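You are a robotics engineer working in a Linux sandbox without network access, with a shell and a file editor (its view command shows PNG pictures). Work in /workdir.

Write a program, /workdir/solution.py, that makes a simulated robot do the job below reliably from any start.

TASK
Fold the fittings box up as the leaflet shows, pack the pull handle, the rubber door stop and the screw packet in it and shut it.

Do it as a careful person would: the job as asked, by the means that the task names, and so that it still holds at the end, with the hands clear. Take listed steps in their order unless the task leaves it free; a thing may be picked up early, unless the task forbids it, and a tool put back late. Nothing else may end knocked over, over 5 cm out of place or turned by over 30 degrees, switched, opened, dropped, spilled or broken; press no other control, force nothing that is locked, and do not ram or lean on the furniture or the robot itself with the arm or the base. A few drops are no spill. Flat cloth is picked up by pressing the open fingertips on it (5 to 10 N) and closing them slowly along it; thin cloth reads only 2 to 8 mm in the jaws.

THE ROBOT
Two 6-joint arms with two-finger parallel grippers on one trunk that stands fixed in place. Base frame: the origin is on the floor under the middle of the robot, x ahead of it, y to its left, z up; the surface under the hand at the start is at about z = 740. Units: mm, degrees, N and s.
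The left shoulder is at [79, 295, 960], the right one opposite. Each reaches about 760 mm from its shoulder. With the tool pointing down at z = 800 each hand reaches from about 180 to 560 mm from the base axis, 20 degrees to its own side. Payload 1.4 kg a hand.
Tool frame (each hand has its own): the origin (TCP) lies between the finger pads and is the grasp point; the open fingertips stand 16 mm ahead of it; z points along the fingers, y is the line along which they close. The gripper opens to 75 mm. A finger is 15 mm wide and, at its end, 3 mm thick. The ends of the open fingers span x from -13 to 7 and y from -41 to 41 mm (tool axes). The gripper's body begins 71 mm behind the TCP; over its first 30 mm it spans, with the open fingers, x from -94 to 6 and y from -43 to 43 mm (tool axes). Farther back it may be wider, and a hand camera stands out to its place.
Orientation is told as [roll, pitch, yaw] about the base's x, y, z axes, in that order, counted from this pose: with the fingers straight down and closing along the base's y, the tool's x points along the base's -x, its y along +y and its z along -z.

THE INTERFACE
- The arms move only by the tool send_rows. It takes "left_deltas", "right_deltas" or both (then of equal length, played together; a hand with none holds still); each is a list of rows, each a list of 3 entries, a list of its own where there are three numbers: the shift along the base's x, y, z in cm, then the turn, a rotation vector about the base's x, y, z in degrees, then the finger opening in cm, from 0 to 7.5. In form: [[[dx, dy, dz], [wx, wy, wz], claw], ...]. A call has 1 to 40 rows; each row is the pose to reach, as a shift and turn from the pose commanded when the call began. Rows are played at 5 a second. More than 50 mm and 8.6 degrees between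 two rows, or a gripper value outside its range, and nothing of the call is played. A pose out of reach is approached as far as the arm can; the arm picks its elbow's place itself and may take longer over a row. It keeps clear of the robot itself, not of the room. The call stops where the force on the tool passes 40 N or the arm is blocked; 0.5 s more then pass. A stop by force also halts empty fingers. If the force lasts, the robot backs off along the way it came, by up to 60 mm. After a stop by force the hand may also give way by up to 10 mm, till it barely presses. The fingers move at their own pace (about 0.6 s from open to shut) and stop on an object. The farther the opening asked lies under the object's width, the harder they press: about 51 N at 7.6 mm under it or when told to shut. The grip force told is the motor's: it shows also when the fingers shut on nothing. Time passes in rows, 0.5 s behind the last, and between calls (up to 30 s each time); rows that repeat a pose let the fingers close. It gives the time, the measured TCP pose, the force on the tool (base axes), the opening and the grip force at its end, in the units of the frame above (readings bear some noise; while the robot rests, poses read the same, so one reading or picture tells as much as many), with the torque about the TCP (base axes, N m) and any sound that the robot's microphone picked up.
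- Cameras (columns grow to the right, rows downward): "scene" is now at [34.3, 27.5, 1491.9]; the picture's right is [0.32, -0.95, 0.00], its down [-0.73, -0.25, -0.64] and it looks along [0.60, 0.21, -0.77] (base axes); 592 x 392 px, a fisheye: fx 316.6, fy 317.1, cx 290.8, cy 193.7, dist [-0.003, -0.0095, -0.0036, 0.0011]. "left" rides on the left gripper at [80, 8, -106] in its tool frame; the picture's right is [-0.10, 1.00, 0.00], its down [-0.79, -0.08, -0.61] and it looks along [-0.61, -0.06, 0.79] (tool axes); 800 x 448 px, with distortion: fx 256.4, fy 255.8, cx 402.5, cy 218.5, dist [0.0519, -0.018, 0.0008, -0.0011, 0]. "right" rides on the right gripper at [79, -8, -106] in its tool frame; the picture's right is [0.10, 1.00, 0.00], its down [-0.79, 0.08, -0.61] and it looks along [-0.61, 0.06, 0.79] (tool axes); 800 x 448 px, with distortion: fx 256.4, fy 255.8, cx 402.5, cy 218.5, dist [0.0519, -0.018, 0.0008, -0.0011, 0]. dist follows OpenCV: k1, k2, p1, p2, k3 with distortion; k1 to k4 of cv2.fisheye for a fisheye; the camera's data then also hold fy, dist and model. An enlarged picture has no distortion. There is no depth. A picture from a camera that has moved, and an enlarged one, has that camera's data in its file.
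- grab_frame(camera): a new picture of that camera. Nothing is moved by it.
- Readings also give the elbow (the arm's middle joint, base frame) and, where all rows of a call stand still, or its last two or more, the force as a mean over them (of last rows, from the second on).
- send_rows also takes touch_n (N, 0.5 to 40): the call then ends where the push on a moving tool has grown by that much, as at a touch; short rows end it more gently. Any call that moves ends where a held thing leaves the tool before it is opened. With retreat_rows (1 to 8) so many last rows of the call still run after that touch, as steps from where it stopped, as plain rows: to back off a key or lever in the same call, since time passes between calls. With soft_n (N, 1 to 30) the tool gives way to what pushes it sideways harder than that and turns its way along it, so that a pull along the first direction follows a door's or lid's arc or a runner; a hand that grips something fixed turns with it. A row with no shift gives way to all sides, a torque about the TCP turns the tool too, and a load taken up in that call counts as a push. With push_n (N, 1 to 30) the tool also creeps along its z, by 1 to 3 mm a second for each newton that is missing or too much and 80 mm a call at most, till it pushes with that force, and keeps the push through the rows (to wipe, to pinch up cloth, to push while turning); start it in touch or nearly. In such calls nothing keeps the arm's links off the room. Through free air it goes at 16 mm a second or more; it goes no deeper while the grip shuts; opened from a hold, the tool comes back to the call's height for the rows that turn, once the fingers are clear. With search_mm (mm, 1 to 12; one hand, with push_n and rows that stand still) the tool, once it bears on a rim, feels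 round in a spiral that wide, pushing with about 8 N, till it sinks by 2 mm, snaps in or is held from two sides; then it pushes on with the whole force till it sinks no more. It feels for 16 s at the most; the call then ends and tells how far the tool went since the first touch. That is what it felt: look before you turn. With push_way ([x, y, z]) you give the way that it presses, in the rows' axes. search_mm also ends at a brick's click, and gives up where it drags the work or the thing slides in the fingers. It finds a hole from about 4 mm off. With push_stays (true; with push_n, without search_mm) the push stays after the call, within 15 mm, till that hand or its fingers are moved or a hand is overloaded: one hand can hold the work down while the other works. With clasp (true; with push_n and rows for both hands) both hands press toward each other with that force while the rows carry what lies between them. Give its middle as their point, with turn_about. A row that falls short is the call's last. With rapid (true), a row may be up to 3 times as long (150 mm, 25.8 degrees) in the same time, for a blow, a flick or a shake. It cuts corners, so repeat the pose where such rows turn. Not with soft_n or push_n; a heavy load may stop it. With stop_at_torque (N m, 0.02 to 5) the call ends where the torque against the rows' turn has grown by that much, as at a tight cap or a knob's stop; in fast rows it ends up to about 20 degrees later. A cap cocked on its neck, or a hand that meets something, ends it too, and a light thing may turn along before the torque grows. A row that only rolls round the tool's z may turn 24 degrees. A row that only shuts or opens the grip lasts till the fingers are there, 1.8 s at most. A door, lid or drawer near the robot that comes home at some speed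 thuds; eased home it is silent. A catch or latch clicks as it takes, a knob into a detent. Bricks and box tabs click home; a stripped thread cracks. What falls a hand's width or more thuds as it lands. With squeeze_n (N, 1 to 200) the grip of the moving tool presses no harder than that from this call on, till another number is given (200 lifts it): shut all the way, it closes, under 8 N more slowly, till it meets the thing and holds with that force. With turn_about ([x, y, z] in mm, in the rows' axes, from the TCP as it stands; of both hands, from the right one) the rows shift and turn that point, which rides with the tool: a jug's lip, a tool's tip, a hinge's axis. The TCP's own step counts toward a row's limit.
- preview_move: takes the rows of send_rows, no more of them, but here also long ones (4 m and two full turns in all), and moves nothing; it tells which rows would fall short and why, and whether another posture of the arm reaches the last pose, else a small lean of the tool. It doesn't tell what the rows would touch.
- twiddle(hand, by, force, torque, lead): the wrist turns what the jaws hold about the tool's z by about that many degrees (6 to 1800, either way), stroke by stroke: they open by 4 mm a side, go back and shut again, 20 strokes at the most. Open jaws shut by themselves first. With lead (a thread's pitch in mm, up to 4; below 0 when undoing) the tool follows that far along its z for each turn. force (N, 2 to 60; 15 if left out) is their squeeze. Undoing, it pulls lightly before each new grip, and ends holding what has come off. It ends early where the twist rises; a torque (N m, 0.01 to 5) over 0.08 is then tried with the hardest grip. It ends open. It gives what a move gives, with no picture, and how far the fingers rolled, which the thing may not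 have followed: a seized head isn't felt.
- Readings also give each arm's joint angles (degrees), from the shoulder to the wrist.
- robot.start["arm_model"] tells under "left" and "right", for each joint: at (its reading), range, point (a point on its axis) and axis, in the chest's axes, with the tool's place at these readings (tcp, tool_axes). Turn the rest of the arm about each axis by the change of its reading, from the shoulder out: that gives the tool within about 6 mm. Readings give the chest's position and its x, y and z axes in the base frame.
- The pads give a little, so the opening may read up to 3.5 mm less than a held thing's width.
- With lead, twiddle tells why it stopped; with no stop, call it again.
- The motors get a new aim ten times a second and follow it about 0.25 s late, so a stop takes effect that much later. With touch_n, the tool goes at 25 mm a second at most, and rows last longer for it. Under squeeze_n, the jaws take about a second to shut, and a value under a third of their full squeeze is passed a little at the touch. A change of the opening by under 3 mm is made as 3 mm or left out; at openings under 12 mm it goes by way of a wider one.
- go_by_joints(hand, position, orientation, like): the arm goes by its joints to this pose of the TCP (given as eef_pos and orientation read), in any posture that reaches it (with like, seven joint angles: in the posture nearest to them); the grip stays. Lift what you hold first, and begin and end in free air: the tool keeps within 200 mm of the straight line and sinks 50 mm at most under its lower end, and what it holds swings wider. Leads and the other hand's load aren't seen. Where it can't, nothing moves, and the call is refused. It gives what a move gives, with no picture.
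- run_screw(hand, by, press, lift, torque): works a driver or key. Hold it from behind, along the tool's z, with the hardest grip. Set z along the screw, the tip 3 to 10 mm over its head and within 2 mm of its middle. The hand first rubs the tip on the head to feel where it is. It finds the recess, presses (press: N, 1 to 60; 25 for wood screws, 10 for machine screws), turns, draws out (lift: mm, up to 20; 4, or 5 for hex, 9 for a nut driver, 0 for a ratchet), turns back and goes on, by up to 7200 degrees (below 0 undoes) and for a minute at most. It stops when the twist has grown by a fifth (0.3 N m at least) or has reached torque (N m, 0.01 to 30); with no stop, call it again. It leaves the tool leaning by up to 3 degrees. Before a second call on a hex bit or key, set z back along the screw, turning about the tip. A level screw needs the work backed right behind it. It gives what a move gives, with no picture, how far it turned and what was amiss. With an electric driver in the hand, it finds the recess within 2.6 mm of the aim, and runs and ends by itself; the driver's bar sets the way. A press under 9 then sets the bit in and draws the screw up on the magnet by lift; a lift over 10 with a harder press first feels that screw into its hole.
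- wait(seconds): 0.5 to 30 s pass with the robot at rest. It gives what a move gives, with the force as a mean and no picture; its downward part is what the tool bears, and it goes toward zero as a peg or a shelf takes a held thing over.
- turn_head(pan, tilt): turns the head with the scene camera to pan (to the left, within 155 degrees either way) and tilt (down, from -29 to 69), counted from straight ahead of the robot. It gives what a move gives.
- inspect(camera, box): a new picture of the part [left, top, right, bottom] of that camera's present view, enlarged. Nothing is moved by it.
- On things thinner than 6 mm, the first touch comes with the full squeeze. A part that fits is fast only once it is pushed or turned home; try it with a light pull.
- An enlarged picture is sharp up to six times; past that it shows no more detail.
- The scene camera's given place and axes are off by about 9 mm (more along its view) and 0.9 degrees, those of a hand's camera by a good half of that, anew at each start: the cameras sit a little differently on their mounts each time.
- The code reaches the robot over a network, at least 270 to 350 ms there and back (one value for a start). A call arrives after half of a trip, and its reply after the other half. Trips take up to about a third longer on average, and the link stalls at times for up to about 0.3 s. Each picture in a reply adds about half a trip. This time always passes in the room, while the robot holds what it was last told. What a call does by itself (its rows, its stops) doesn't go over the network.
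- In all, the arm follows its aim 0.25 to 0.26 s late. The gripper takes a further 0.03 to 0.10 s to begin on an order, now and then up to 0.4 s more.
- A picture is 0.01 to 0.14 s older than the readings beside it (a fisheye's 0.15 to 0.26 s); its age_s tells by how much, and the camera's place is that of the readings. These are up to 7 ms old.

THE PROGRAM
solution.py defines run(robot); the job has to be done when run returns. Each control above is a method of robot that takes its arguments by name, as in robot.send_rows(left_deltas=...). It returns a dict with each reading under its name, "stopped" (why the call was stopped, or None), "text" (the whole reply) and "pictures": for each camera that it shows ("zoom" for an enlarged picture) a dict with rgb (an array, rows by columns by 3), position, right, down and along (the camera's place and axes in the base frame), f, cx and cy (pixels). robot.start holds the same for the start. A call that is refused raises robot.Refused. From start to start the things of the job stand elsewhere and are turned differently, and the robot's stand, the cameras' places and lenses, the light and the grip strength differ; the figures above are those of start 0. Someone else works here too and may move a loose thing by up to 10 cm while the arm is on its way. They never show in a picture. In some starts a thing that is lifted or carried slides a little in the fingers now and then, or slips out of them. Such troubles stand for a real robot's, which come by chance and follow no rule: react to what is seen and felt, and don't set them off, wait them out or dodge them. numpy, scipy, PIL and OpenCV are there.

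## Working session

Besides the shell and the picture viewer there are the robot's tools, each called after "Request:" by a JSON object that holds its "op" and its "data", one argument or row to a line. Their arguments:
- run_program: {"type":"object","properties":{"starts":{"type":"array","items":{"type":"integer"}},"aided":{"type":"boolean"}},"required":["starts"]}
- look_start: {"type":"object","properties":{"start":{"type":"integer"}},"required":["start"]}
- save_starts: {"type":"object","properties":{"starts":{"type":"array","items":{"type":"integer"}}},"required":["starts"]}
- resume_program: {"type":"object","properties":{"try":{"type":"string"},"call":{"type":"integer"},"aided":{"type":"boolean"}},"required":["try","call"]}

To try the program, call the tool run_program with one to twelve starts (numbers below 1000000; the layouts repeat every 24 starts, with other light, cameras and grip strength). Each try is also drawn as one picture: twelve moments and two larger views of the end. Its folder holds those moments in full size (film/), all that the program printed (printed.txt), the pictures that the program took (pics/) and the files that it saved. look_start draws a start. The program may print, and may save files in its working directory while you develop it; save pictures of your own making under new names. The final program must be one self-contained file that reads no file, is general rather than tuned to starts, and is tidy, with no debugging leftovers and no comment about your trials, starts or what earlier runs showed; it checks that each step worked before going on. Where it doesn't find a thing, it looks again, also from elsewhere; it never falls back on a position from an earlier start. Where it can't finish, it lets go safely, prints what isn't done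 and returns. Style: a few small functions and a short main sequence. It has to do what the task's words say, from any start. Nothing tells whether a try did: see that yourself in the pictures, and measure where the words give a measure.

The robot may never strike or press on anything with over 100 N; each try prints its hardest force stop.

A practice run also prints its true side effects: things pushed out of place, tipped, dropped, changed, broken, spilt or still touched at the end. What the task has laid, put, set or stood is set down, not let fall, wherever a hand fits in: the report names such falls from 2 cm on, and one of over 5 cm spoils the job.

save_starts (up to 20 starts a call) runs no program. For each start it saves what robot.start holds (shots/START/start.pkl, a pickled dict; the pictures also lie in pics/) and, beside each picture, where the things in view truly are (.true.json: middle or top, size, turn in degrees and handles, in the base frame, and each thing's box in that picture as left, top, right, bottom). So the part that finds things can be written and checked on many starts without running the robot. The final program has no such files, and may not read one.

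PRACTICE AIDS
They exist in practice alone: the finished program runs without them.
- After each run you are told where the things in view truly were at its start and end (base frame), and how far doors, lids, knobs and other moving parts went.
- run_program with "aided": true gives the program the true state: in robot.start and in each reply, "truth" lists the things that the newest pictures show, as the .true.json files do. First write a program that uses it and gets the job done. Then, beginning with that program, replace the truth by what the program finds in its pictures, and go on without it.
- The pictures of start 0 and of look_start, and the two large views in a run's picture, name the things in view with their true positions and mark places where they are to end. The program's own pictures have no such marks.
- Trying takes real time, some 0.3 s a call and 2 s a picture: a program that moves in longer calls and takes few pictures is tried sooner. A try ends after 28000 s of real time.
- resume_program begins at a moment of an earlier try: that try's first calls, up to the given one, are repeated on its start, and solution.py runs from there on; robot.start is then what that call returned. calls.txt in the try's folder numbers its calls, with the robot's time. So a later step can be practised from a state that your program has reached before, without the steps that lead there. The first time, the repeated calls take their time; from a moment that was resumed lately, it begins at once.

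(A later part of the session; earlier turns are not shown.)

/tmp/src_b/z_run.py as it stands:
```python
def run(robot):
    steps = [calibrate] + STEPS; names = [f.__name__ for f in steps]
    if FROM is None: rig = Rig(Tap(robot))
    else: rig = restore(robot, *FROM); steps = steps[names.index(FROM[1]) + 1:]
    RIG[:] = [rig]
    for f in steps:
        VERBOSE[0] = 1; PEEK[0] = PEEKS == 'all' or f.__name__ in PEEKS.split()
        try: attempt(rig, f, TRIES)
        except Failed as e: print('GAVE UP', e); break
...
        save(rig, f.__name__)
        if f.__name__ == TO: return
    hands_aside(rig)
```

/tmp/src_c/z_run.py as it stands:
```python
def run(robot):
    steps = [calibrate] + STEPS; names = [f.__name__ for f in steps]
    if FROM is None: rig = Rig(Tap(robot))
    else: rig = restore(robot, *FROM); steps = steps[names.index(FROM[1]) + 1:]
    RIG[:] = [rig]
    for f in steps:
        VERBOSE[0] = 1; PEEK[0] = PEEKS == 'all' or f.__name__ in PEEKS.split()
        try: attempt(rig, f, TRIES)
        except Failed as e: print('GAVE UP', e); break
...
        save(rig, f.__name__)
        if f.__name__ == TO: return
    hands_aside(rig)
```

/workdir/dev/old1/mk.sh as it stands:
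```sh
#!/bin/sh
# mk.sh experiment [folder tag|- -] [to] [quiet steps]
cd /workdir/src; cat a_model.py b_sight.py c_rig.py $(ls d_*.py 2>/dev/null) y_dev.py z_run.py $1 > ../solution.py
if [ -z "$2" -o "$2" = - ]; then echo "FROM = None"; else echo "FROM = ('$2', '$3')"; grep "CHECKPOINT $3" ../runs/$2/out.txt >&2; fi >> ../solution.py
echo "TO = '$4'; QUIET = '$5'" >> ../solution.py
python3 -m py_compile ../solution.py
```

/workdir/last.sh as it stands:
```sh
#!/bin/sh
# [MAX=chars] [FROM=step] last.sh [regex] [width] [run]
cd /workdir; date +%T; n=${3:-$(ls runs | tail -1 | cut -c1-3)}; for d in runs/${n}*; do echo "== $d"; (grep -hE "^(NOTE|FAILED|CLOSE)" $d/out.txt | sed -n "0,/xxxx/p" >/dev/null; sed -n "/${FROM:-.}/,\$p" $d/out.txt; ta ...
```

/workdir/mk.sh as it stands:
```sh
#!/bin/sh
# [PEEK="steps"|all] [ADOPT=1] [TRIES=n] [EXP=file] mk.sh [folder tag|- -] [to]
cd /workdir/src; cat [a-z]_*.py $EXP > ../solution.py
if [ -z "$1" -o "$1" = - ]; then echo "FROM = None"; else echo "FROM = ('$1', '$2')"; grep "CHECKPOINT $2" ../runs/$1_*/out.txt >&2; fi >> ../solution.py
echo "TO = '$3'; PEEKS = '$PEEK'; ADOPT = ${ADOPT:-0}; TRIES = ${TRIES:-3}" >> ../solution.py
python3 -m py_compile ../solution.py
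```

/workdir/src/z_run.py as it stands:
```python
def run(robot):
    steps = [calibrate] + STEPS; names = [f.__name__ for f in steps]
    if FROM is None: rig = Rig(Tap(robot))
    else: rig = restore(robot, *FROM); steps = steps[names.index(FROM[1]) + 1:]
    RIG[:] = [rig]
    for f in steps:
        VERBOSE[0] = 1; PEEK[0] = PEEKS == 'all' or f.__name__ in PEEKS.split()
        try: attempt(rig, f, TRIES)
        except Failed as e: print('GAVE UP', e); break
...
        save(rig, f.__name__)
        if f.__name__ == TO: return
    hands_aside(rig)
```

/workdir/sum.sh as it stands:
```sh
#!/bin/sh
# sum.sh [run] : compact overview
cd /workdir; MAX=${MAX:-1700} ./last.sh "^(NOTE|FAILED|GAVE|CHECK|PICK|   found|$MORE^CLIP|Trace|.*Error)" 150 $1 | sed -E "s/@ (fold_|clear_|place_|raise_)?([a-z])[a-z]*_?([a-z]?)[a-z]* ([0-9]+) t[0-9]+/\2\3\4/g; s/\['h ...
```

View /workdir/m.png

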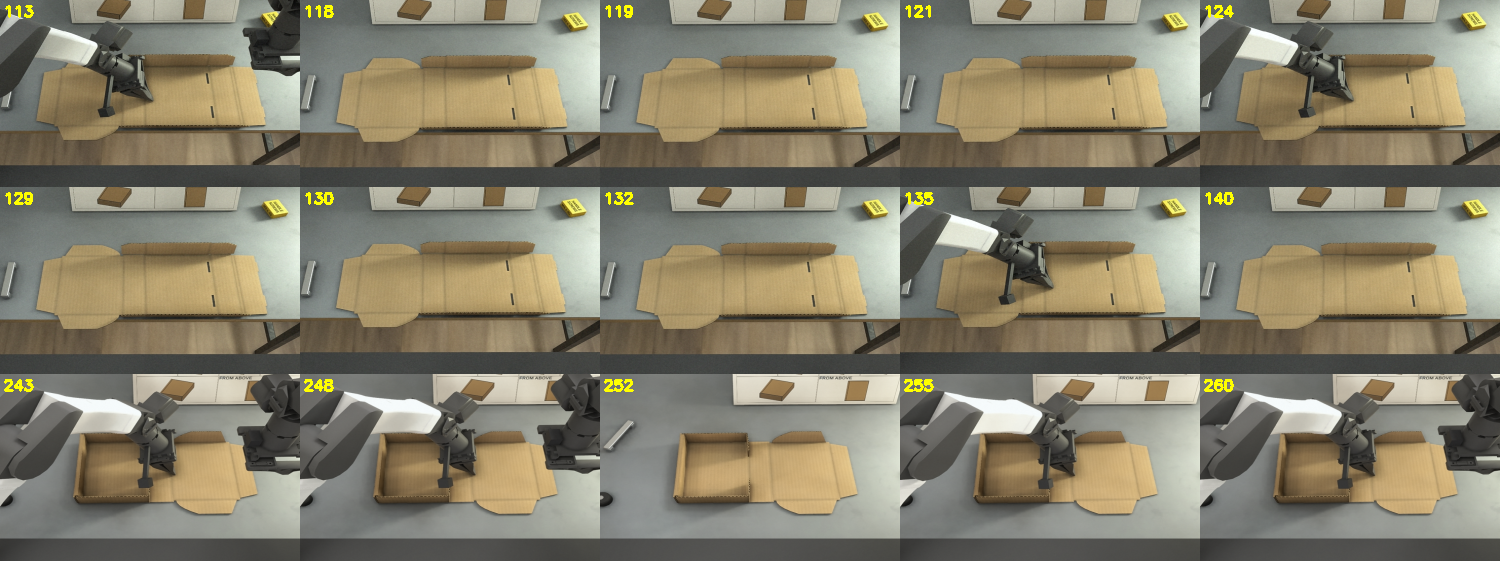

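```bash
cd /workdir; ADOPT=0 PEEK="" TRIES=3 ./mk.sh - -
```

```text
(no output)
```

Request:
{"op": "run_program", "data": {
  "starts": [247,253,250],
  "aided": true
}}

```text
start 247: the program crashed; ended at 953 s after 332 calls; force stops 0; side effects: none; picture: runs/088_start247/film.png
truly, at the start (base frame, mm): fittings box middle [442.0, -135.0, 741.0], turned 19.0 degrees; pull handle middle [642.0, 202.0, 750.0], turned 2.0 degrees; fittings box inside top [441.0, -134.0, 743.0], turned 19.0 degrees; rubber door stop middle [462.0, 342.0, 750.0], turned -117.0 degrees; screw packet middle [674.0, -352.0, 750.0], turned -164.0 degrees; fittings box left side middle [322.0, -176.0, 741.0], turned to 0.0 degrees (shut 90.0, open 0.0); fittings box lid flap middle [348.0, 138.0, 741.0], turned to 0.0 degrees (shut 90.0, open 0.0); fittings box left front ear middle [356.0, -273.0, 741.0], turned to -0.0 degrees (shut 90.0, open 0.0); fittings box lid middle [378.0, 51.0, 741.0], turned to -0.0 degrees (shut 90.0, open 0.0); fittings box left lid wing middle [267.0, 16.0, 741.0], turned to 0.0 degrees (shut 90.0, open 0.0); fittings box left back ear middle [290.0, -81.0, 741.0], turned to 0.0 degrees (shut 90.0, open 0.0); fittings box front wall middle [475.0, -231.0, 741.0], turned to -0.0 degrees (shut 90.0, open 0.0); fittings box wall top middle [484.0, -258.0, 741.0], turned to -0.0 degrees (shut 90.0, open 0.0); fittings box inner wall middle [493.0, -283.0, 741.0], turned to -0.0 degrees (shut 90.0, open 0.0); fittings box right lid wing middle [486.0, 92.0, 741.0], turned to 0.0 degrees (shut 90.0, open 0.0); fittings box back wall middle [409.0, -40.0, 741.0], turned to -0.0 degrees (shut 90.0, open 0.0)
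truly, at the end (base frame, mm): fittings box middle [392.0, -92.0, 741.0], turned 0.0 degrees; fittings box inside top [392.0, -90.0, 743.0], turned 0.0 degrees; rubber door stop middle [334.0, -104.0, 753.0], turned -118.0 degrees; fittings box wall top middle [392.0, -166.0, 791.0], turned to 88.3 degrees (shut 90.0, open 0.0); fittings box front wall middle [393.0, -169.0, 766.0], turned to 89.4 degrees (shut 90.0, open 0.0); fittings box inner wall middle [392.0, -162.0, 767.0], turned to 90.9 degrees (shut 90.0, open 0.0); fittings box lid flap middle [392.0, -157.0, 764.0], turned to 84.7 degrees (shut 90.0, open 0.0); hanger screw middle [470.0, 453.0, 762.0], turned 0.0 degrees; fittings box lid middle [392.0, -85.0, 787.0], turned to 95.0 degrees (shut 90.0, open 0.0); hanger screw middle [470.0, 478.0, 762.0], turned 0.0 degrees; fittings box back wall middle [392.0, -14.0, 766.0], turned to 87.6 degrees (shut 90.0, open 0.0); fittings box right side middle [494.0, -91.0, 766.0], turned to 89.7 degrees (shut 90.0, open 0.0); fittings box right lid wing middle [488.0, -87.0, 768.0], turned to 92.4 degrees (shut 90.0, open 0.0); fittings box left side middle [290.0, -93.0, 766.0], turned to 89.7 degrees (shut 90.0, open 0.0); fittings box left lid wing middle [295.0, -88.0, 768.0], turned to 90.9 degrees (shut 90.0, open 0.0); screw block middle [470.0, 490.0, 750.0], turned -90.0 degrees
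truly, parts that move: fittings box left side turns from 90 (shut) to 0 (open) degrees: 0 at the start, 0 to 140.4 on the way, 89.7 at the end; fittings box lid flap turns from 90 (shut) to 0 (open) degrees: 0 at the start, 0 to 105.7 on the way, 84.7 at the end; fittings box left front ear turns from 90 (shut) to 0 (open) degrees: -0 at the start, -11.9 to 138.2 on the way, 89.6 at the end; fittings box lid turns from 90 (shut) to 0 (open) degrees: -0 at the start, -0 to 95 on the way, 95 at the end; fittings box left lid wing turns from 90 (shut) to 0 (open) degrees: 0 at the start, 0 to 172 on the way, 90.9 at the end; fittings box left back ear turns from 90 (shut) to 0 (open) degrees: 0 at the start, -11.9 to 162.7 on the way, 89.6 at the end; fittings box front wall turns from 90 (shut) to 0 (open) degrees: -0 at the start, -0.1 to 91.5 on the way, 89.4 at the end; fittings box wall top turns from 90 (shut) to 0 (open) degrees: -0 at the start, -0.3 to 92 on the way, 88.3 at the end
Traceback (most recent call last):
  File "solution.py", line 1820, in run
    try: attempt(rig, f, TRIES)
         ~~~~~~~^^^^^^^^^^^^^^^
  File "solution.py", line 1655, in attempt
    return step(rig)
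  File "solution.py", line 1633, in shut
    if not lid_is_down(rig, ajar):
           ~~~~~~~~~~~^^^^^^^^^^^
  File "solution.py", line 1615, in lid_is_down
    shot = max((dict(shot, position=shot["position"] + shift * X) for shift in range(-8, 9)),
  File "solution.py", line 1615, in <genexpr>
    shot = max((dict(shot, position=shot["position"] + shift * X) for shift in range(-8, 9)),
                                    ~~~~^^^^^^^^^^^^
TypeError: 'NoneType' object is not subscriptable

start 253: the program ran to its end; ended at 722 s after 247 calls; force stops 0; side effects: none; picture: runs/088_start253/film.png
truly, at the start (base frame, mm): fittings box middle [411.0, -31.0, 741.0], turned 157.0 degrees; pull handle middle [513.0, 295.0, 750.0], turned 158.0 degrees; fittings box inside top [410.0, -32.0, 743.0], turned 157.0 degrees; rubber door stop middle [498.0, 194.0, 750.0], turned 140.0 degrees; screw packet middle [404.0, -429.0, 750.0], turned 107.0 degrees; fittings box right front ear middle [335.0, 113.0, 741.0], turned to -0.0 degrees (shut 90.0, open 0.0); fittings box back wall middle [371.0, -124.0, 741.0], turned to -0.0 degrees (shut 90.0, open 0.0); fittings box lid middle [333.0, -212.0, 741.0], turned to 0.0 degrees (shut 90.0, open 0.0); fittings box right side middle [295.0, 19.0, 741.0], turned to 0.0 degrees (shut 90.0, open 0.0); fittings box left lid wing middle [439.0, -261.0, 741.0], turned to 0.0 degrees (shut 90.0, open 0.0); fittings box left back ear middle [487.0, -173.0, 741.0], turned to 0.0 degrees (shut 90.0, open 0.0); fittings box right lid wing middle [226.0, -170.0, 741.0], turned to 0.0 degrees (shut 90.0, open 0.0); fittings box right back ear middle [255.0, -74.0, 741.0], turned to 0.0 degrees (shut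 90.0, open 0.0); fittings box lid flap middle [297.0, -296.0, 741.0], turned to 0.0 degrees (shut 90.0, open 0.0); fittings box front wall middle [451.0, 62.0, 741.0], turned to -0.0 degrees (shut 90.0, open 0.0); fittings box wall top middle [462.0, 88.0, 741.0], turned to -0.0 degrees (shut 90.0, open 0.0)
truly, at the end (base frame, mm): fittings box middle [394.0, 64.0, 742.0], turned -179.0 degrees; pull handle middle [513.0, 295.0, 750.0], turned 158.0 degrees; fittings box inside top [394.0, 62.0, 743.0], turned -179.0 degrees; rubber door stop middle [295.0, 297.0, 750.0], turned 155.0 degrees; screw packet middle [404.0, -429.0, 750.0], turned 107.0 degrees; electric cross screwdriver middle [484.0, 420.0, 899.0], turned -90.0 degrees; screw block middle [370.0, 440.0, 750.0], turned -90.0 degrees; nylon wheel middle [300.0, 680.0, 745.0], turned -90.0 degrees; tool block middle [485.0, 420.0, 775.0], turned -90.0 degrees; nylon wheel middle [300.0, 755.0, 745.0], turned -90.0 degrees; fittings box lid flap middle [398.0, -225.0, 742.0], turned to 0.2 degrees (shut 90.0, open 0.0); fittings box right lid wing middle [281.0, -138.0, 742.0], turned to 0.2 degrees (shut 90.0, open 0.0); fittings box wall top middle [393.0, 138.0, 791.0], turned to 88.2 degrees (shut 90.0, open 0.0); fittings box front wall middle [393.0, 141.0, 766.0], turned to 89.4 degrees (shut 90.0, open 0.0)
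truly, parts that move: fittings box right front ear turns from 90 (shut) to 0 (open) degrees: -0 at the start, -11.1 to 138.6 on the way, 89.6 at the end; fittings box back wall turns from 90 (shut) to 0 (open) degrees: -0 at the start, -0.1 to 0.6 on the way, -0.1 at the end; fittings box lid turns from 90 (shut) to 0 (open) degrees: 0 at the start, -0.3 to 0.1 on the way, 0 at the end; fittings box right side turns from 90 (shut) to 0 (open) degrees: 0 at the start, 0 to 140.1 on the way, 89.4 at the end; fittings box left lid wing turns from 90 (shut) to 0 (open) degrees: 0 at the start, 0 to 86.4 on the way, 66.8 at the end; fittings box left back ear turns from 90 (shut) to 0 (open) degrees: 0 at the start, -8.9 to 164.4 on the way, 87.8 at the end; fittings box right lid wing turns from 90 (shut) to 0 (open) degrees: 0 at the start, 0 to 0.2 on the way, 0.2 at the end; fittings box right back ear turns from 90 (shut) to 0 (open) degrees: 0 at the start, -11.1 to 163.3 on the way, 88.3 at the end

start 250: the program crashed; ended at 961 s after 333 calls; force stops 0; side effects: none; picture: runs/088_start250/film.png
truly, at the start (base frame, mm): fittings box middle [383.0, -77.0, 741.0], turned -162.0 degrees; pull handle middle [435.0, 369.0, 750.0], turned -20.0 degrees; fittings box inside top [384.0, -78.0, 743.0], turned -162.0 degrees; rubber door stop middle [229.0, 414.0, 750.0], turned 108.0 degrees; screw packet middle [755.0, -298.0, 750.0], turned 87.0 degrees; fittings box right side middle [263.0, -115.0, 741.0], turned to 0.0 degrees (shut 90.0, open 0.0); fittings box front wall middle [352.0, 20.0, 741.0], turned to -0.0 degrees (shut 90.0, open 0.0); fittings box right front ear middle [232.0, -17.0, 741.0], turned to -0.0 degrees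 (shut 90.0, open 0.0); fittings box back wall middle [414.0, -173.0, 741.0], turned to -0.0 degrees (shut 90.0, open 0.0); fittings box wall top middle [344.0, 46.0, 741.0], turned to -0.0 degrees (shut 90.0, open 0.0); fittings box right back ear middle [294.0, -211.0, 741.0], turned to 0.0 degrees (shut 90.0, open 0.0); fittings box inner wall middle [336.0, 73.0, 741.0], turned to -0.0 degrees (shut 90.0, open 0.0); fittings box left side middle [503.0, -38.0, 741.0], turned to 0.0 degrees (shut 90.0, open 0.0); fittings box left front ear middle [472.0, 59.0, 741.0], turned to -0.0 degrees (shut 90.0, open 0.0); fittings box left back ear middle [534.0, -134.0, 741.0], turned to 0.0 degrees (shut 90.0, open 0.0); fittings box lid middle [443.0, -265.0, 741.0], turned to 0.0 degrees (shut 90.0, open 0.0)
truly, at the end (base frame, mm): fittings box middle [400.0, 85.0, 741.0], turned 180.0 degrees; rubber door stop middle [336.0, 101.0, 753.0], turned 33.0 degrees; fittings box wall top middle [401.0, 158.0, 791.0], turned to 87.5 degrees (shut 90.0, open 0.0); fittings box front wall middle [401.0, 161.0, 766.0], turned to 89.4 degrees (shut 90.0, open 0.0); fittings box inner wall middle [401.0, 154.0, 767.0], turned to 91.7 degrees (shut 90.0, open 0.0); fittings box lid flap middle [401.0, 150.0, 764.0], turned to 85.2 degrees (shut 90.0, open 0.0); way bar (green end pushed in: it drives in; red: o middle [479.0, 520.0, 848.0], slid to 5.0 (shut -5.0, open 5.0); electric cross screwdriver middle [484.0, 520.0, 899.0], turned -90.0 degrees; electric cross screwdriver shaft middle [485.0, 520.0, 795.0], turned to -0.0 degrees (shut 0.0, open 360.0); tool block middle [485.0, 520.0, 775.0], turned -90.0 degrees; screw block middle [370.0, 540.0, 750.0], turned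 -90.0 degrees; fittings box lid middle [400.0, 78.0, 787.0], turned to 94.6 degrees (shut 90.0, open 0.0); fittings box left side middle [502.0, 84.0, 766.0], turned to 89.6 degrees (shut 90.0, open 0.0); fittings box left lid wing middle [497.0, 80.0, 768.0], turned to 91.4 degrees (shut 90.0, open 0.0); fittings box back wall middle [400.0, 7.0, 766.0], turned to 88.1 degrees (shut 90.0, open 0.0); fittings box right side middle [299.0, 85.0, 766.0], turned to 89.6 degrees (shut 90.0, open 0.0)
truly, parts that move: fittings box right side turns from 90 (shut) to 0 (open) degrees: 0 at the start, 0 to 138.7 on the way, 89.6 at the end; fittings box front wall turns from 90 (shut) to 0 (open) degrees: -0 at the start, -0.1 to 93 on the way, 89.4 at the end; fittings box right front ear turns from 90 (shut) to 0 (open) degrees: -0 at the start, -7.3 to 139.8 on the way, 89.6 at the end; fittings box back wall turns from 90 (shut) to 0 (open) degrees: -0 at the start, -0.1 to 90.5 on the way, 88.1 at the end; fittings box wall top turns from 90 (shut) to 0 (open) degrees: -0 at the start, -0.1 to 89.4 on the way, 87.5 at the end; fittings box right back ear turns from 90 (shut) to 0 (open) degrees: 0 at the start, -7.3 to 163.5 on the way, 89.9 at the end; fittings box inner wall turns from 90 (shut) to 0 (open) degrees: -0 at the start, -0.1 to 108.7 on the way, 91.7 at the end; fittings box left side turns from 90 (shut) to 0 (open) degrees: 0 at the start, 0 to 137.3 on the way, 89.6 at the end
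Traceback (most recent call last):
  File "solution.py", line 1820, in run
    try: attempt(rig, f, TRIES)
         ~~~~~~~^^^^^^^^^^^^^^^
  File "solution.py", line 1655, in attempt
    return step(rig)
  File "solution.py", line 1633, in shut
    if not lid_is_down(rig, ajar):
           ~~~~~~~~~~~^^^^^^^^^^^
  File "solution.py", line 1615, in lid_is_down
    shot = max((dict(shot, position=shot["position"] + shift * X) for shift in range(-8, 9)),
  File "solution.py", line 1615, in <genexpr>
    shot = max((dict(shot, position=shot["position"] + shift * X) for shift in range(-8, 9)),
                                    ~~~~^^^^^^^^^^^^
TypeError: 'NoneType' object is not subscriptable
```

```bash
cd /workdir; MAX=1300 ./sum.sh; grep -E "saw|shares" runs/088_start247/out.txt | head -14 | cut -c1-150
```

```text
06:22:49
== runs/088_start247
c25; found 29 pull [645,200,0] 0.87/0.40 e4 rubb [466,341,0] 0.87/0.49 e4 scre [674,-355,18] 0.77/0.41 e3;37 pull c24 p36 g16; found 46 pull [410,281,0] 0.92/0.44 e4;t47;s88;be112;fe136;169 CLICK;f176;w205;f220;b237;250 pull c5 p12 g16; found 259 pull [396,-47,0] 0.89/0.44 e2;267 rubb c0 p12 g36; found 276 rubb [335,-102,0] 0.90/0.50 e1;284 scre c33 p36 g39; found 293 scre [386,-356,0] 0.81/0.38 e4;301 scre c13 p12 g39; found 310 scre [410,-114,0] 0.83/0.37 e3;p310;TypeError: 'NoneType' object is not subscriptable;
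== runs/088_start250
c25; found 29 pull [427,368,159] 0.93/0.43 e8 rubb [222,414,0] 0.84/0.42 e7 scre [749,-301,90] 0.81/0.36 e7;t30;s64;be88;fe112;146 CLICK;f153;w182;f197;b215;228 pull c2 p12 g16; found 237 pull [391,44,0] 0.86/0.44 e5;CLIP 245 left [ 32.6 13.5 147.1 15.3 -13.9 -39.8];CLIP 246 left [ 32.7 13.8 145.9 17.3 -16.1 -39.8];247 rubb c64 p12 g36; found 256 rubb [331,100,0] 0.88/0.45 e5;262 ['stopped in row 5 (right hand): the arm was blocked (hand on something outside);;271 scre None; found 276 scre [747,-278,96] 0.67/0.22 e7;284 scre c72 p50 g59; found 293 scre [398,-304,90] 0.90/0.22 e9;301 scre c20 p0 g39; found 310 scre [419,90,174] 0.85/0.22 e6;p310;TypeError: 'NoneType' object is not subscriptable;
== runs/088_start253
c25; found 29 pull [514,288,156] 0.89/0.47 e8 rubb [500,189,0] 0.85/0.45 e6 scre [393,-432,102] 0.76/0.27 e11;37 rubb c0 p12 g36; found 46 rubb [298,294,0] 0.86/0.46 e5;t47;s87;be111;fe135;168 CLICK;f175;FAILED 203 the far wing does not stay up ;FAILED 224 the far wing does not stay up ;FAILED 245 the far wing does not stay up ;GAVE UP the far wing does not stay up;
shares [1.0, 1.0, 1.0, 1.0, 0.99, 0.83, 0.9, 0.89, 0.91, 1.0, 1.0, 1.0] [ 0.3 -2.4 -0.4] [592.4 473.7   0. ]
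   T 26 x=442 y=-135 yaw=19 | saw  fit 1.00 err [ 0.3 -2.4 -0.4]
   T 43  | saw  fit 1.00 err [ 0.2 -2.4 -0.4]
   T 52 x=412 y=-91 yaw=8 | saw  fit 1.00 err [ 0.4 -1.6 -0.5]
   T 57 x=407 y=-87 yaw=6 | saw  fit 1.00 err [ 1.  -1.6 -0.4]
   T 62 x=400 y=-90 yaw=1 | saw  fit 1.00 err [ 0.1 -2.  -0.1]
   T 65  | saw  fit 1.00 err [ 0.1 -1.9 -0.1]
   T 76 fs=76 | saw fs=76 fit 1.00 err [-0.1 -2.  -0.2]
   T 87 ns=76 | saw ns=74 fit 0.99 err [ 0.2 -2.3 -0.2]
   T 91  | saw  fit 1.00 err [-0.2 -2.2 -0.3]
   T 92  | saw nbe=0 fit 1.00 err [-0.1 -2.2 -0.3]
   T 101 ns=72 nbe=88 | saw ns=70 nbe=86 fit 0.95 err [-0.1 -2.3 -0.3]
   T 102  | saw fbe=0 fit 0.95 err [-0.  -2.2 -0.3]
   T 111 fs=73 fbe=88 | saw fs=74 fbe=86 fit 0.94 err [ 0.3 -2.2 -0.2]
```

```bash
cd /workdir && ls && cat src/y_dev.py && cat src/z_run.py && cat mk.sh final.sh sum.sh seg.sh
```

```text
__pycache__
cal.py
clr.py
coll.py
dev
dry.py
dry2.py
dry3.py
dstep.py
e.py
ed.py
ends.py
final.sh
findtest.py
fit2.py
fitv.py
forces.py
fr.py
last.sh
lay.py
lf.py
lf2.py
m.png
m0.png
m1.png
miss.py
mk.sh
mont.py
mq.py
mv.py
off.py
pics
plan.py
poses.py
q.py
runs
sd.py
seg.sh
sh.py
shots
solution.py
src
start0
sum.sh
summ.py
t1.py
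t2.py
t3.py
t4.py
t5.py
t6.py
t7.py
t8.py
t9.py
tips.py
v.py
zs.py
# ---- development hooks
import sys, os, pickle, time, builtins, json
np.set_printoptions(suppress=True, precision=1, linewidth=220)
_out = None
def print(*a):
    global _out
    _out = _out or open('out.txt', 'w'); _out.write(' '.join(map(str, a)) + '\n'); _out.flush()
def startno(): return int(os.getcwd().split('start')[-1].split('_')[0])
class Tap:
    def __init__(s, robot, n=0): s._r = robot; s.n = n; s.start = robot.start; s.Refused = robot.Refused; s.T = {}; s.fresh = {}; s.fresh_sd = 0
    def __getattr__(s, name):
        def call(**kw):
            r = getattr(s._r, name)(**kw); s.n += 1
            if name in ('grab_frame', 'inspect') and r.get('truth'):
                s.fresh = {t['name']: t for t in r['truth']}; s.T.update(s.fresh)
            for t in r.get('truth') or []:
                if t['name'].endswith('screwdriver'):
                    now = np.array([*t['centre'], t.get('yaw', 0), t.get('tilt', 0)], float)
                    if abs(now - s.fresh_sd).max() > .5: print('DRIVER', s.n, name, now.round().astype(int).tolist()); s.fresh_sd = now
            if name in ('send_rows', 'go_by_joints'):
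                extra = [l for l in r['text'].split('\n') if not l.startswith(('t:', 'left_', 'right_', 'chest', 'head', 'truth', 'stops so far')) and 'joints allow' not in l]
                if extra or r['stopped']: print('NOTE', s.n, [e[:260] for e in extra])
            return r
        return call
def true_name(n, mirror):
    n = n.replace('far', 'right' if mirror > 0 else 'left').replace('near', 'left' if mirror > 0 else 'right').replace('wing', 'lid wing')
    return 'fittings box ' + {'front': 'front wall', 'top': 'wall top', 'inner': 'inner wall', 'back': 'back wall', 'flap': 'lid flap'}.get(n, n)
def short(n): return ''.join(w[0] for w in n.split()) if ' ' in n else n
def true_place(T, mirror):
    b = T['fittings box']; yaw = (b['yaw'] + 90) % 180 - 90
    return np.array([*b['centre'][:2], yaw])
def true_angles(T, mirror): return {n: T[true_name(n, mirror)]['now'] for n in CREASES if true_name(n, mirror) in T}
_allowed = allowed; _warn = [0]
def allowed(hand, q):
    c = _allowed(hand, q); s = RIG and RIG[0]
    if s and sys._getframe(1).f_code.co_name == 'move' and abs(c - q).max() > .5 and _warn[0] != s.robot.n: _warn[0] = s.robot.n; print('CLIP', s.robot.n + 1, hand, q)
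    return c
_S = np.array([[0, 0, 7, 3, 4], [0, -12, -5, -43, 19], [0, -96, 15, -72, 10], [0, -88, -54, -89, 14], [0, -11, 13, -81, 16], [0, -18, -19, -89, 8], [0, -38, -3, -127, 6], [0, 85, -2, -117, 9], [0, 32, 4, -119, 2], [1, 2, -8, -25, 39], [1, 30, -3, -4, 28], [1, -65, -11, 1, 29], [2, -2, 7, 0, 65], [2, -1, 2, -60, 33], [2, 0, 0, -130, 35]], float)
def clearance(qs):
    C = []
    for h, sg in SIDE.items():
        q = qs[h]; g = (q[6] if len(q) > 6 else RIG[0].last[h][GAP]) / 2
        S = np.r_[_S, [[0, x, s * (g + y), z, r] for s in (1, -1) for x, y, z, r in ((3, 2, 12, 4), (0, 8, -15, 9), (-8, 15, -52, 16), (-50, 10, -55, 12))]]
        p, a, R = chain(h, q); f = S[:, 0].astype(int)
        Rs = np.array([R, turn(q[0] * Z) @ turn(sum(q[1:4]) * Y), turn(q[0] * Z) @ turn(sum(q[1:3]) * Y)])
        C.append(p[[-1, 4, 3]][f] + np.einsum('kij,kj->ki', Rs[f], S[:, 1:4] * [1, sg, 1]))
    return (np.linalg.norm(C[0][:, None] - C[1], axis=2) - S[:, 4][:, None] - S[:, 4]).min()
_play = Rig.play
def play(s, rows, options):
    c = min(clearance({**s.command, **r}) for r in rows)
    if c < 25: print('CLOSE', s.robot.n + 1, round(c))
    return _play(s, rows, options)
Rig.play = play
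_move = Rig.move
def move(s, ways, *a, **kw):
    r = _move(s, ways, *a, **kw)
    for h in ways:
        k = s.last[h]; F = np.array(s.reply[h + '_force']) @ s.belief.frame()[1]
        pickle.dump((s.robot.n, h, s.aim[h], s.command[h], read_joints(s.reply, h), s.ways[h], k, r), open('moves.pkl', 'ab'))
        if VERBOSE[0]: print(f"{s.robot.n} {h[0]} at={k[AT].round()} o={k[3:6].round()+0} d={(s.where(h) - k[AT]).round()+0} f={k[FORCE].round()+0} F={0-F.round()} g={s.gap(h):.0f}".replace('. ', ' ').replace('.]', ']').replace('  ', ' ').replace('  ', ' ').replace('[ ', '').replace('[', '').replace(']', ''))
    return r
Rig.move = move; VERBOSE = [1]
_shoot = Rig.shoot
def shoot(s, name, *a, **kw):
    shot = _shoot(s, name, *a, **kw); os.makedirs('shots', exist_ok=True)
    pickle.dump({**{k: v for k, v in shot.items() if k not in ('brown', 'rgb', 'slope', 'fluting')}, 'png': cv2.imencode('.png', shot['rgb'])[1], 'T': s.robot.fresh, 'n': s.robot.n, 'x': s.belief.x.copy(), 'mirror': s.belief.mirror, 'args': a}, open(f'shots/{s.robot.n:03d}.pkl', 'wb'))
    return shot
Rig.shoot = shoot
TOLD = {}
def tell(rig, tag=''):
    T = rig.robot.fresh; m = rig.belief.mirror
    N = {short(n): a for n, a in true_angles(T, m).items()}
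    if 'fittings box' in T: N.update(zip(('x', 'y', 'yaw', 'tilt'), [*true_place(T, m), T['fittings box']['tilt']]))
    N = {n: a for n, a in N.items() if abs(a - TOLD.get(n, 0)) > 1.6}; TOLD.update(N)
    print('   T', rig.robot.n, ' '.join(f'{n}={a:.0f}' for n, a in N.items()), tag)
def peek(rig, cam):
    if PEEK[0]: rig.shoot(cam); tell(rig)
PEEK = [0]
_look = look
def look(rig, *choices):
    B = rig.belief; names = [n for c in choices for n in c[0]]
    try: _look(rig, *choices)
    except Failed as e:
        print('LOOKFAIL', e)
        raise
    pickle.dump((rig.robot.n, choices), open('looks.pkl', 'ab'))
    T = rig.robot.fresh; A = true_angles(T, B.mirror)
    tag = '| saw ' + ' '.join(f'{short(n)}={rig.angle(n):.0f}' + (f'({A[n]:.0f})' if abs(A.get(n, rig.angle(n)) - rig.angle(n)) > 3 else '') for n in names) + f' fit {SHARE[-1]:.2f}'
    tell(rig, tag + (f" err {B.get('place') - true_place(T, B.mirror)}" if 'fittings box' in T else f" at {B.get('place')}"))
    if ADOPT:
        B.set_folds({n: A[n] for n in names if n in A})
        if 'front' in names and A.get('front', 0) > 84 and A.get('top', 0) + A.get('inner', 99) > 165: B.set_folds(LOCKED)
_update = Belief.update; SHARE = []
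def update(s, *a): SHARE.append(_update(s, *a)); return SHARE[-1]
Belief.update = update
_check = Belief.check_thing; RIG = []; SCORES = []; _trust = Table.trust
def trust(s, t): r = _trust(s, t); SCORES.append(t._replace(score=t.score * r)); return r
def pose_no(t): return [w.parts is t.parts for w in WAYS_TO_LIE].index(True) % 3
def check_thing(s, shot, t):
    r = _check(s, shot, t)
    if RIG: print('   near', f'{r.score:.2f}', (r.place - t.place)[:2].round()); pickle.dump((RIG[0].robot.n, t.name, pose_no(t), t.place), open('checks.pkl', 'ab'))
    return r
Table.trust = trust; Belief.check_thing = check_thing
_find = find_things; FOUND = {}
def find_things(rig, *a):
    SCORES.clear(); f = _find(rig, *a); T = rig.robot.T; o = []
    for t in f:
        n, p = t.name, t.place
        if np.linalg.norm(p[:2] - FOUND.get(n, 0)) > 4:
            o.append(f"{n[:4]}{pose_no(t) or ''} {p.round().astype(int).tolist()} {t.score:.2f}/{max(m.score for m in SCORES if m.name == n and np.linalg.norm((m.place - p)[:2]) > 70):.2f}".replace(', ', ',') + (f" e{np.linalg.norm(p[:2] - T[n]['centre'][:2]):.0f}" + f" t{T[n]['tilt']}" * (T[n]['tilt'] > 10) if n in T else ''))
        FOUND[n] = p[:2]
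    if o: print('   found', rig.robot.n, *o)
    return f
_pick = pick_up
def pick_up(rig, table, grips):
    g = _pick(rig, table, grips)
    print('PICK', rig.robot.n, grips[0].thing.name[:4], g and f'c{g.cost:.0f} p{g.pitch} g{rig.gap(g.hand):.0f}'); return g
def save(rig, tag):
    d = {k: v for k, v in rig.__dict__.items() if k not in ('robot', 'reply', 'belief')}
    pickle.dump((d, rig.belief.__dict__, rig.robot.n), open(f'ck_{tag}.pkl', 'wb')); print('CHECKPOINT', tag, rig.robot.n, f"t={rig.reply['t']:.0f}")
def restore(robot, folder, tag):
    d, b, n = pickle.load(open(f'/workdir/runs/{folder}_start{startno()}/ck_{tag}.pkl', 'rb'))
    rig = Rig(Tap(robot, n)); rig.__dict__.update(d); rig.belief = Belief([0, 0, 0], 1); rig.belief.__dict__.update(b)
    return rig
class Failed(Exception):
    def __init__(s, m): super().__init__(m); print('FAILED', RIG and RIG[0].robot.n, m, np.round(SHARE[-8:], 2).tolist() if 'agree' in m else '')
def restore_at(robot, folder, n):
    import glob
    d = f'/workdir/runs/{folder}_start{startno()}'
    tag = max((pickle.load(open(f, 'rb'))[2], f.split('ck_')[1][:-4]) for f in glob.glob(d + '/ck_*.pkl') if pickle.load(open(f, 'rb'))[2] <= n)[1]
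    rig = restore(robot, folder, tag); rig.robot.n = n; f = open(d + '/moves.pkl', 'rb'); rig.later = []
    try:
        while 1:
            k, h, aim, cmd, _, ways, last, _ = pickle.load(f)
            if k <= n: rig.aim[h], rig.command[h], rig.ways[h], rig.last[h] = aim, cmd, ways, last
            else: rig.later.append((k, h, last))
    except EOFError: pass
    s = max(f for f in glob.glob(d + '/shots/*.pkl') if int(f[-7:-4]) <= n); rig.belief.x = pickle.load(open(s, 'rb'))['x']
    RIG[:] = [rig]; return rig
def see(rig, cam, name):
    rig.shoot(cam); t = rig.robot.fresh.get(name)
    print('  THING', rig.robot.n, t and (np.round(t['centre']).tolist(), t['yaw'], t['tilt']), [(rig.gap(h), rig.reply[h + '_gripper_force']) for h in SIDE])
def run(robot):
    steps = [calibrate] + STEPS; names = [f.__name__ for f in steps]
    if FROM is None: rig = Rig(Tap(robot))
    else: rig = restore(robot, *FROM); steps = steps[names.index(FROM[1]) + 1:]
    RIG[:] = [rig]
    for f in steps:
        VERBOSE[0] = 1; PEEK[0] = PEEKS == 'all' or f.__name__ in PEEKS.split()
        try: attempt(rig, f, TRIES)
        except Failed as e: print('GAVE UP', e); break
        if f is calibrate: print('shares', np.round(SHARE, 2).tolist(), rig.belief.get('place') - true_place(rig.robot.T, 1) if rig.robot.T else '', rig.driver)
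        save(rig, f.__name__)
        if f.__name__ == TO: return
    hands_aside(rig)
#!/bin/sh
# [PEEK="steps"|all] [ADOPT=1] [TRIES=n] [EXP=file] mk.sh [folder tag|- -] [to]
cd /workdir/src; cat [a-z]_*.py $EXP > ../solution.py
if [ -z "$1" -o "$1" = - ]; then echo "FROM = None"; else echo "FROM = ('$1', '$2')"; grep "CHECKPOINT $2" ../runs/$1_*/out.txt >&2; fi >> ../solution.py
echo "TO = '$3'; PEEKS = '$PEEK'; ADOPT = ${ADOPT:-0}; TRIES = ${TRIES:-3}" >> ../solution.py
python3 -m py_compile ../solution.py
#!/bin/sh
cd /workdir; python3 - <<'P'
import glob,re
parts=[open(f).read().strip('\n') for f in sorted(glob.glob('src/[a-x]_*.py'))]
s='\n\n\n'.join(parts)+'\n'
s=re.sub(r'^ *peek\(.*\)\n','',s,flags=re.M)
open('solution.py','w').write(s)
P
python3 -m py_compile solution.py; wc -l solution.py; grep -n "peek\|print(\|open(\|truth" solution.py
#!/bin/sh
# sum.sh [run] : compact overview
cd /workdir; MAX=${MAX:-1700} ./last.sh "^(NOTE|FAILED|GAVE|CHECK|PICK|   found|$MORE^CLIP|Trace|.*Error)" 150 $1 | sed -E "s/@ (fold_|clear_|place_|raise_)?([a-z])[a-z]*_?([a-z]?)[a-z]* ([0-9]+) t[0-9]+/\2\3\4/g; s/\['heard: click, click'\]/CLICK/g; s/ \(the readings[^;]*;//g; s/ the commanded pose[^;]*//g; s/NOTE //g; s/PICK //g"
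#!/bin/sh
# seg.sh run from to
awk -v a=$2 -v b=$3 '{n=($1=="T"||$1=="NOTE"||$1=="CLIP"||$1=="CLOSE")?$2:$1} n+0>=a&&n+0<=b' /workdir/runs/$1/out.txt | sed -E 's/ err \[.*//; s/ f=0 0 0//' | cut -c1-130; echo
```

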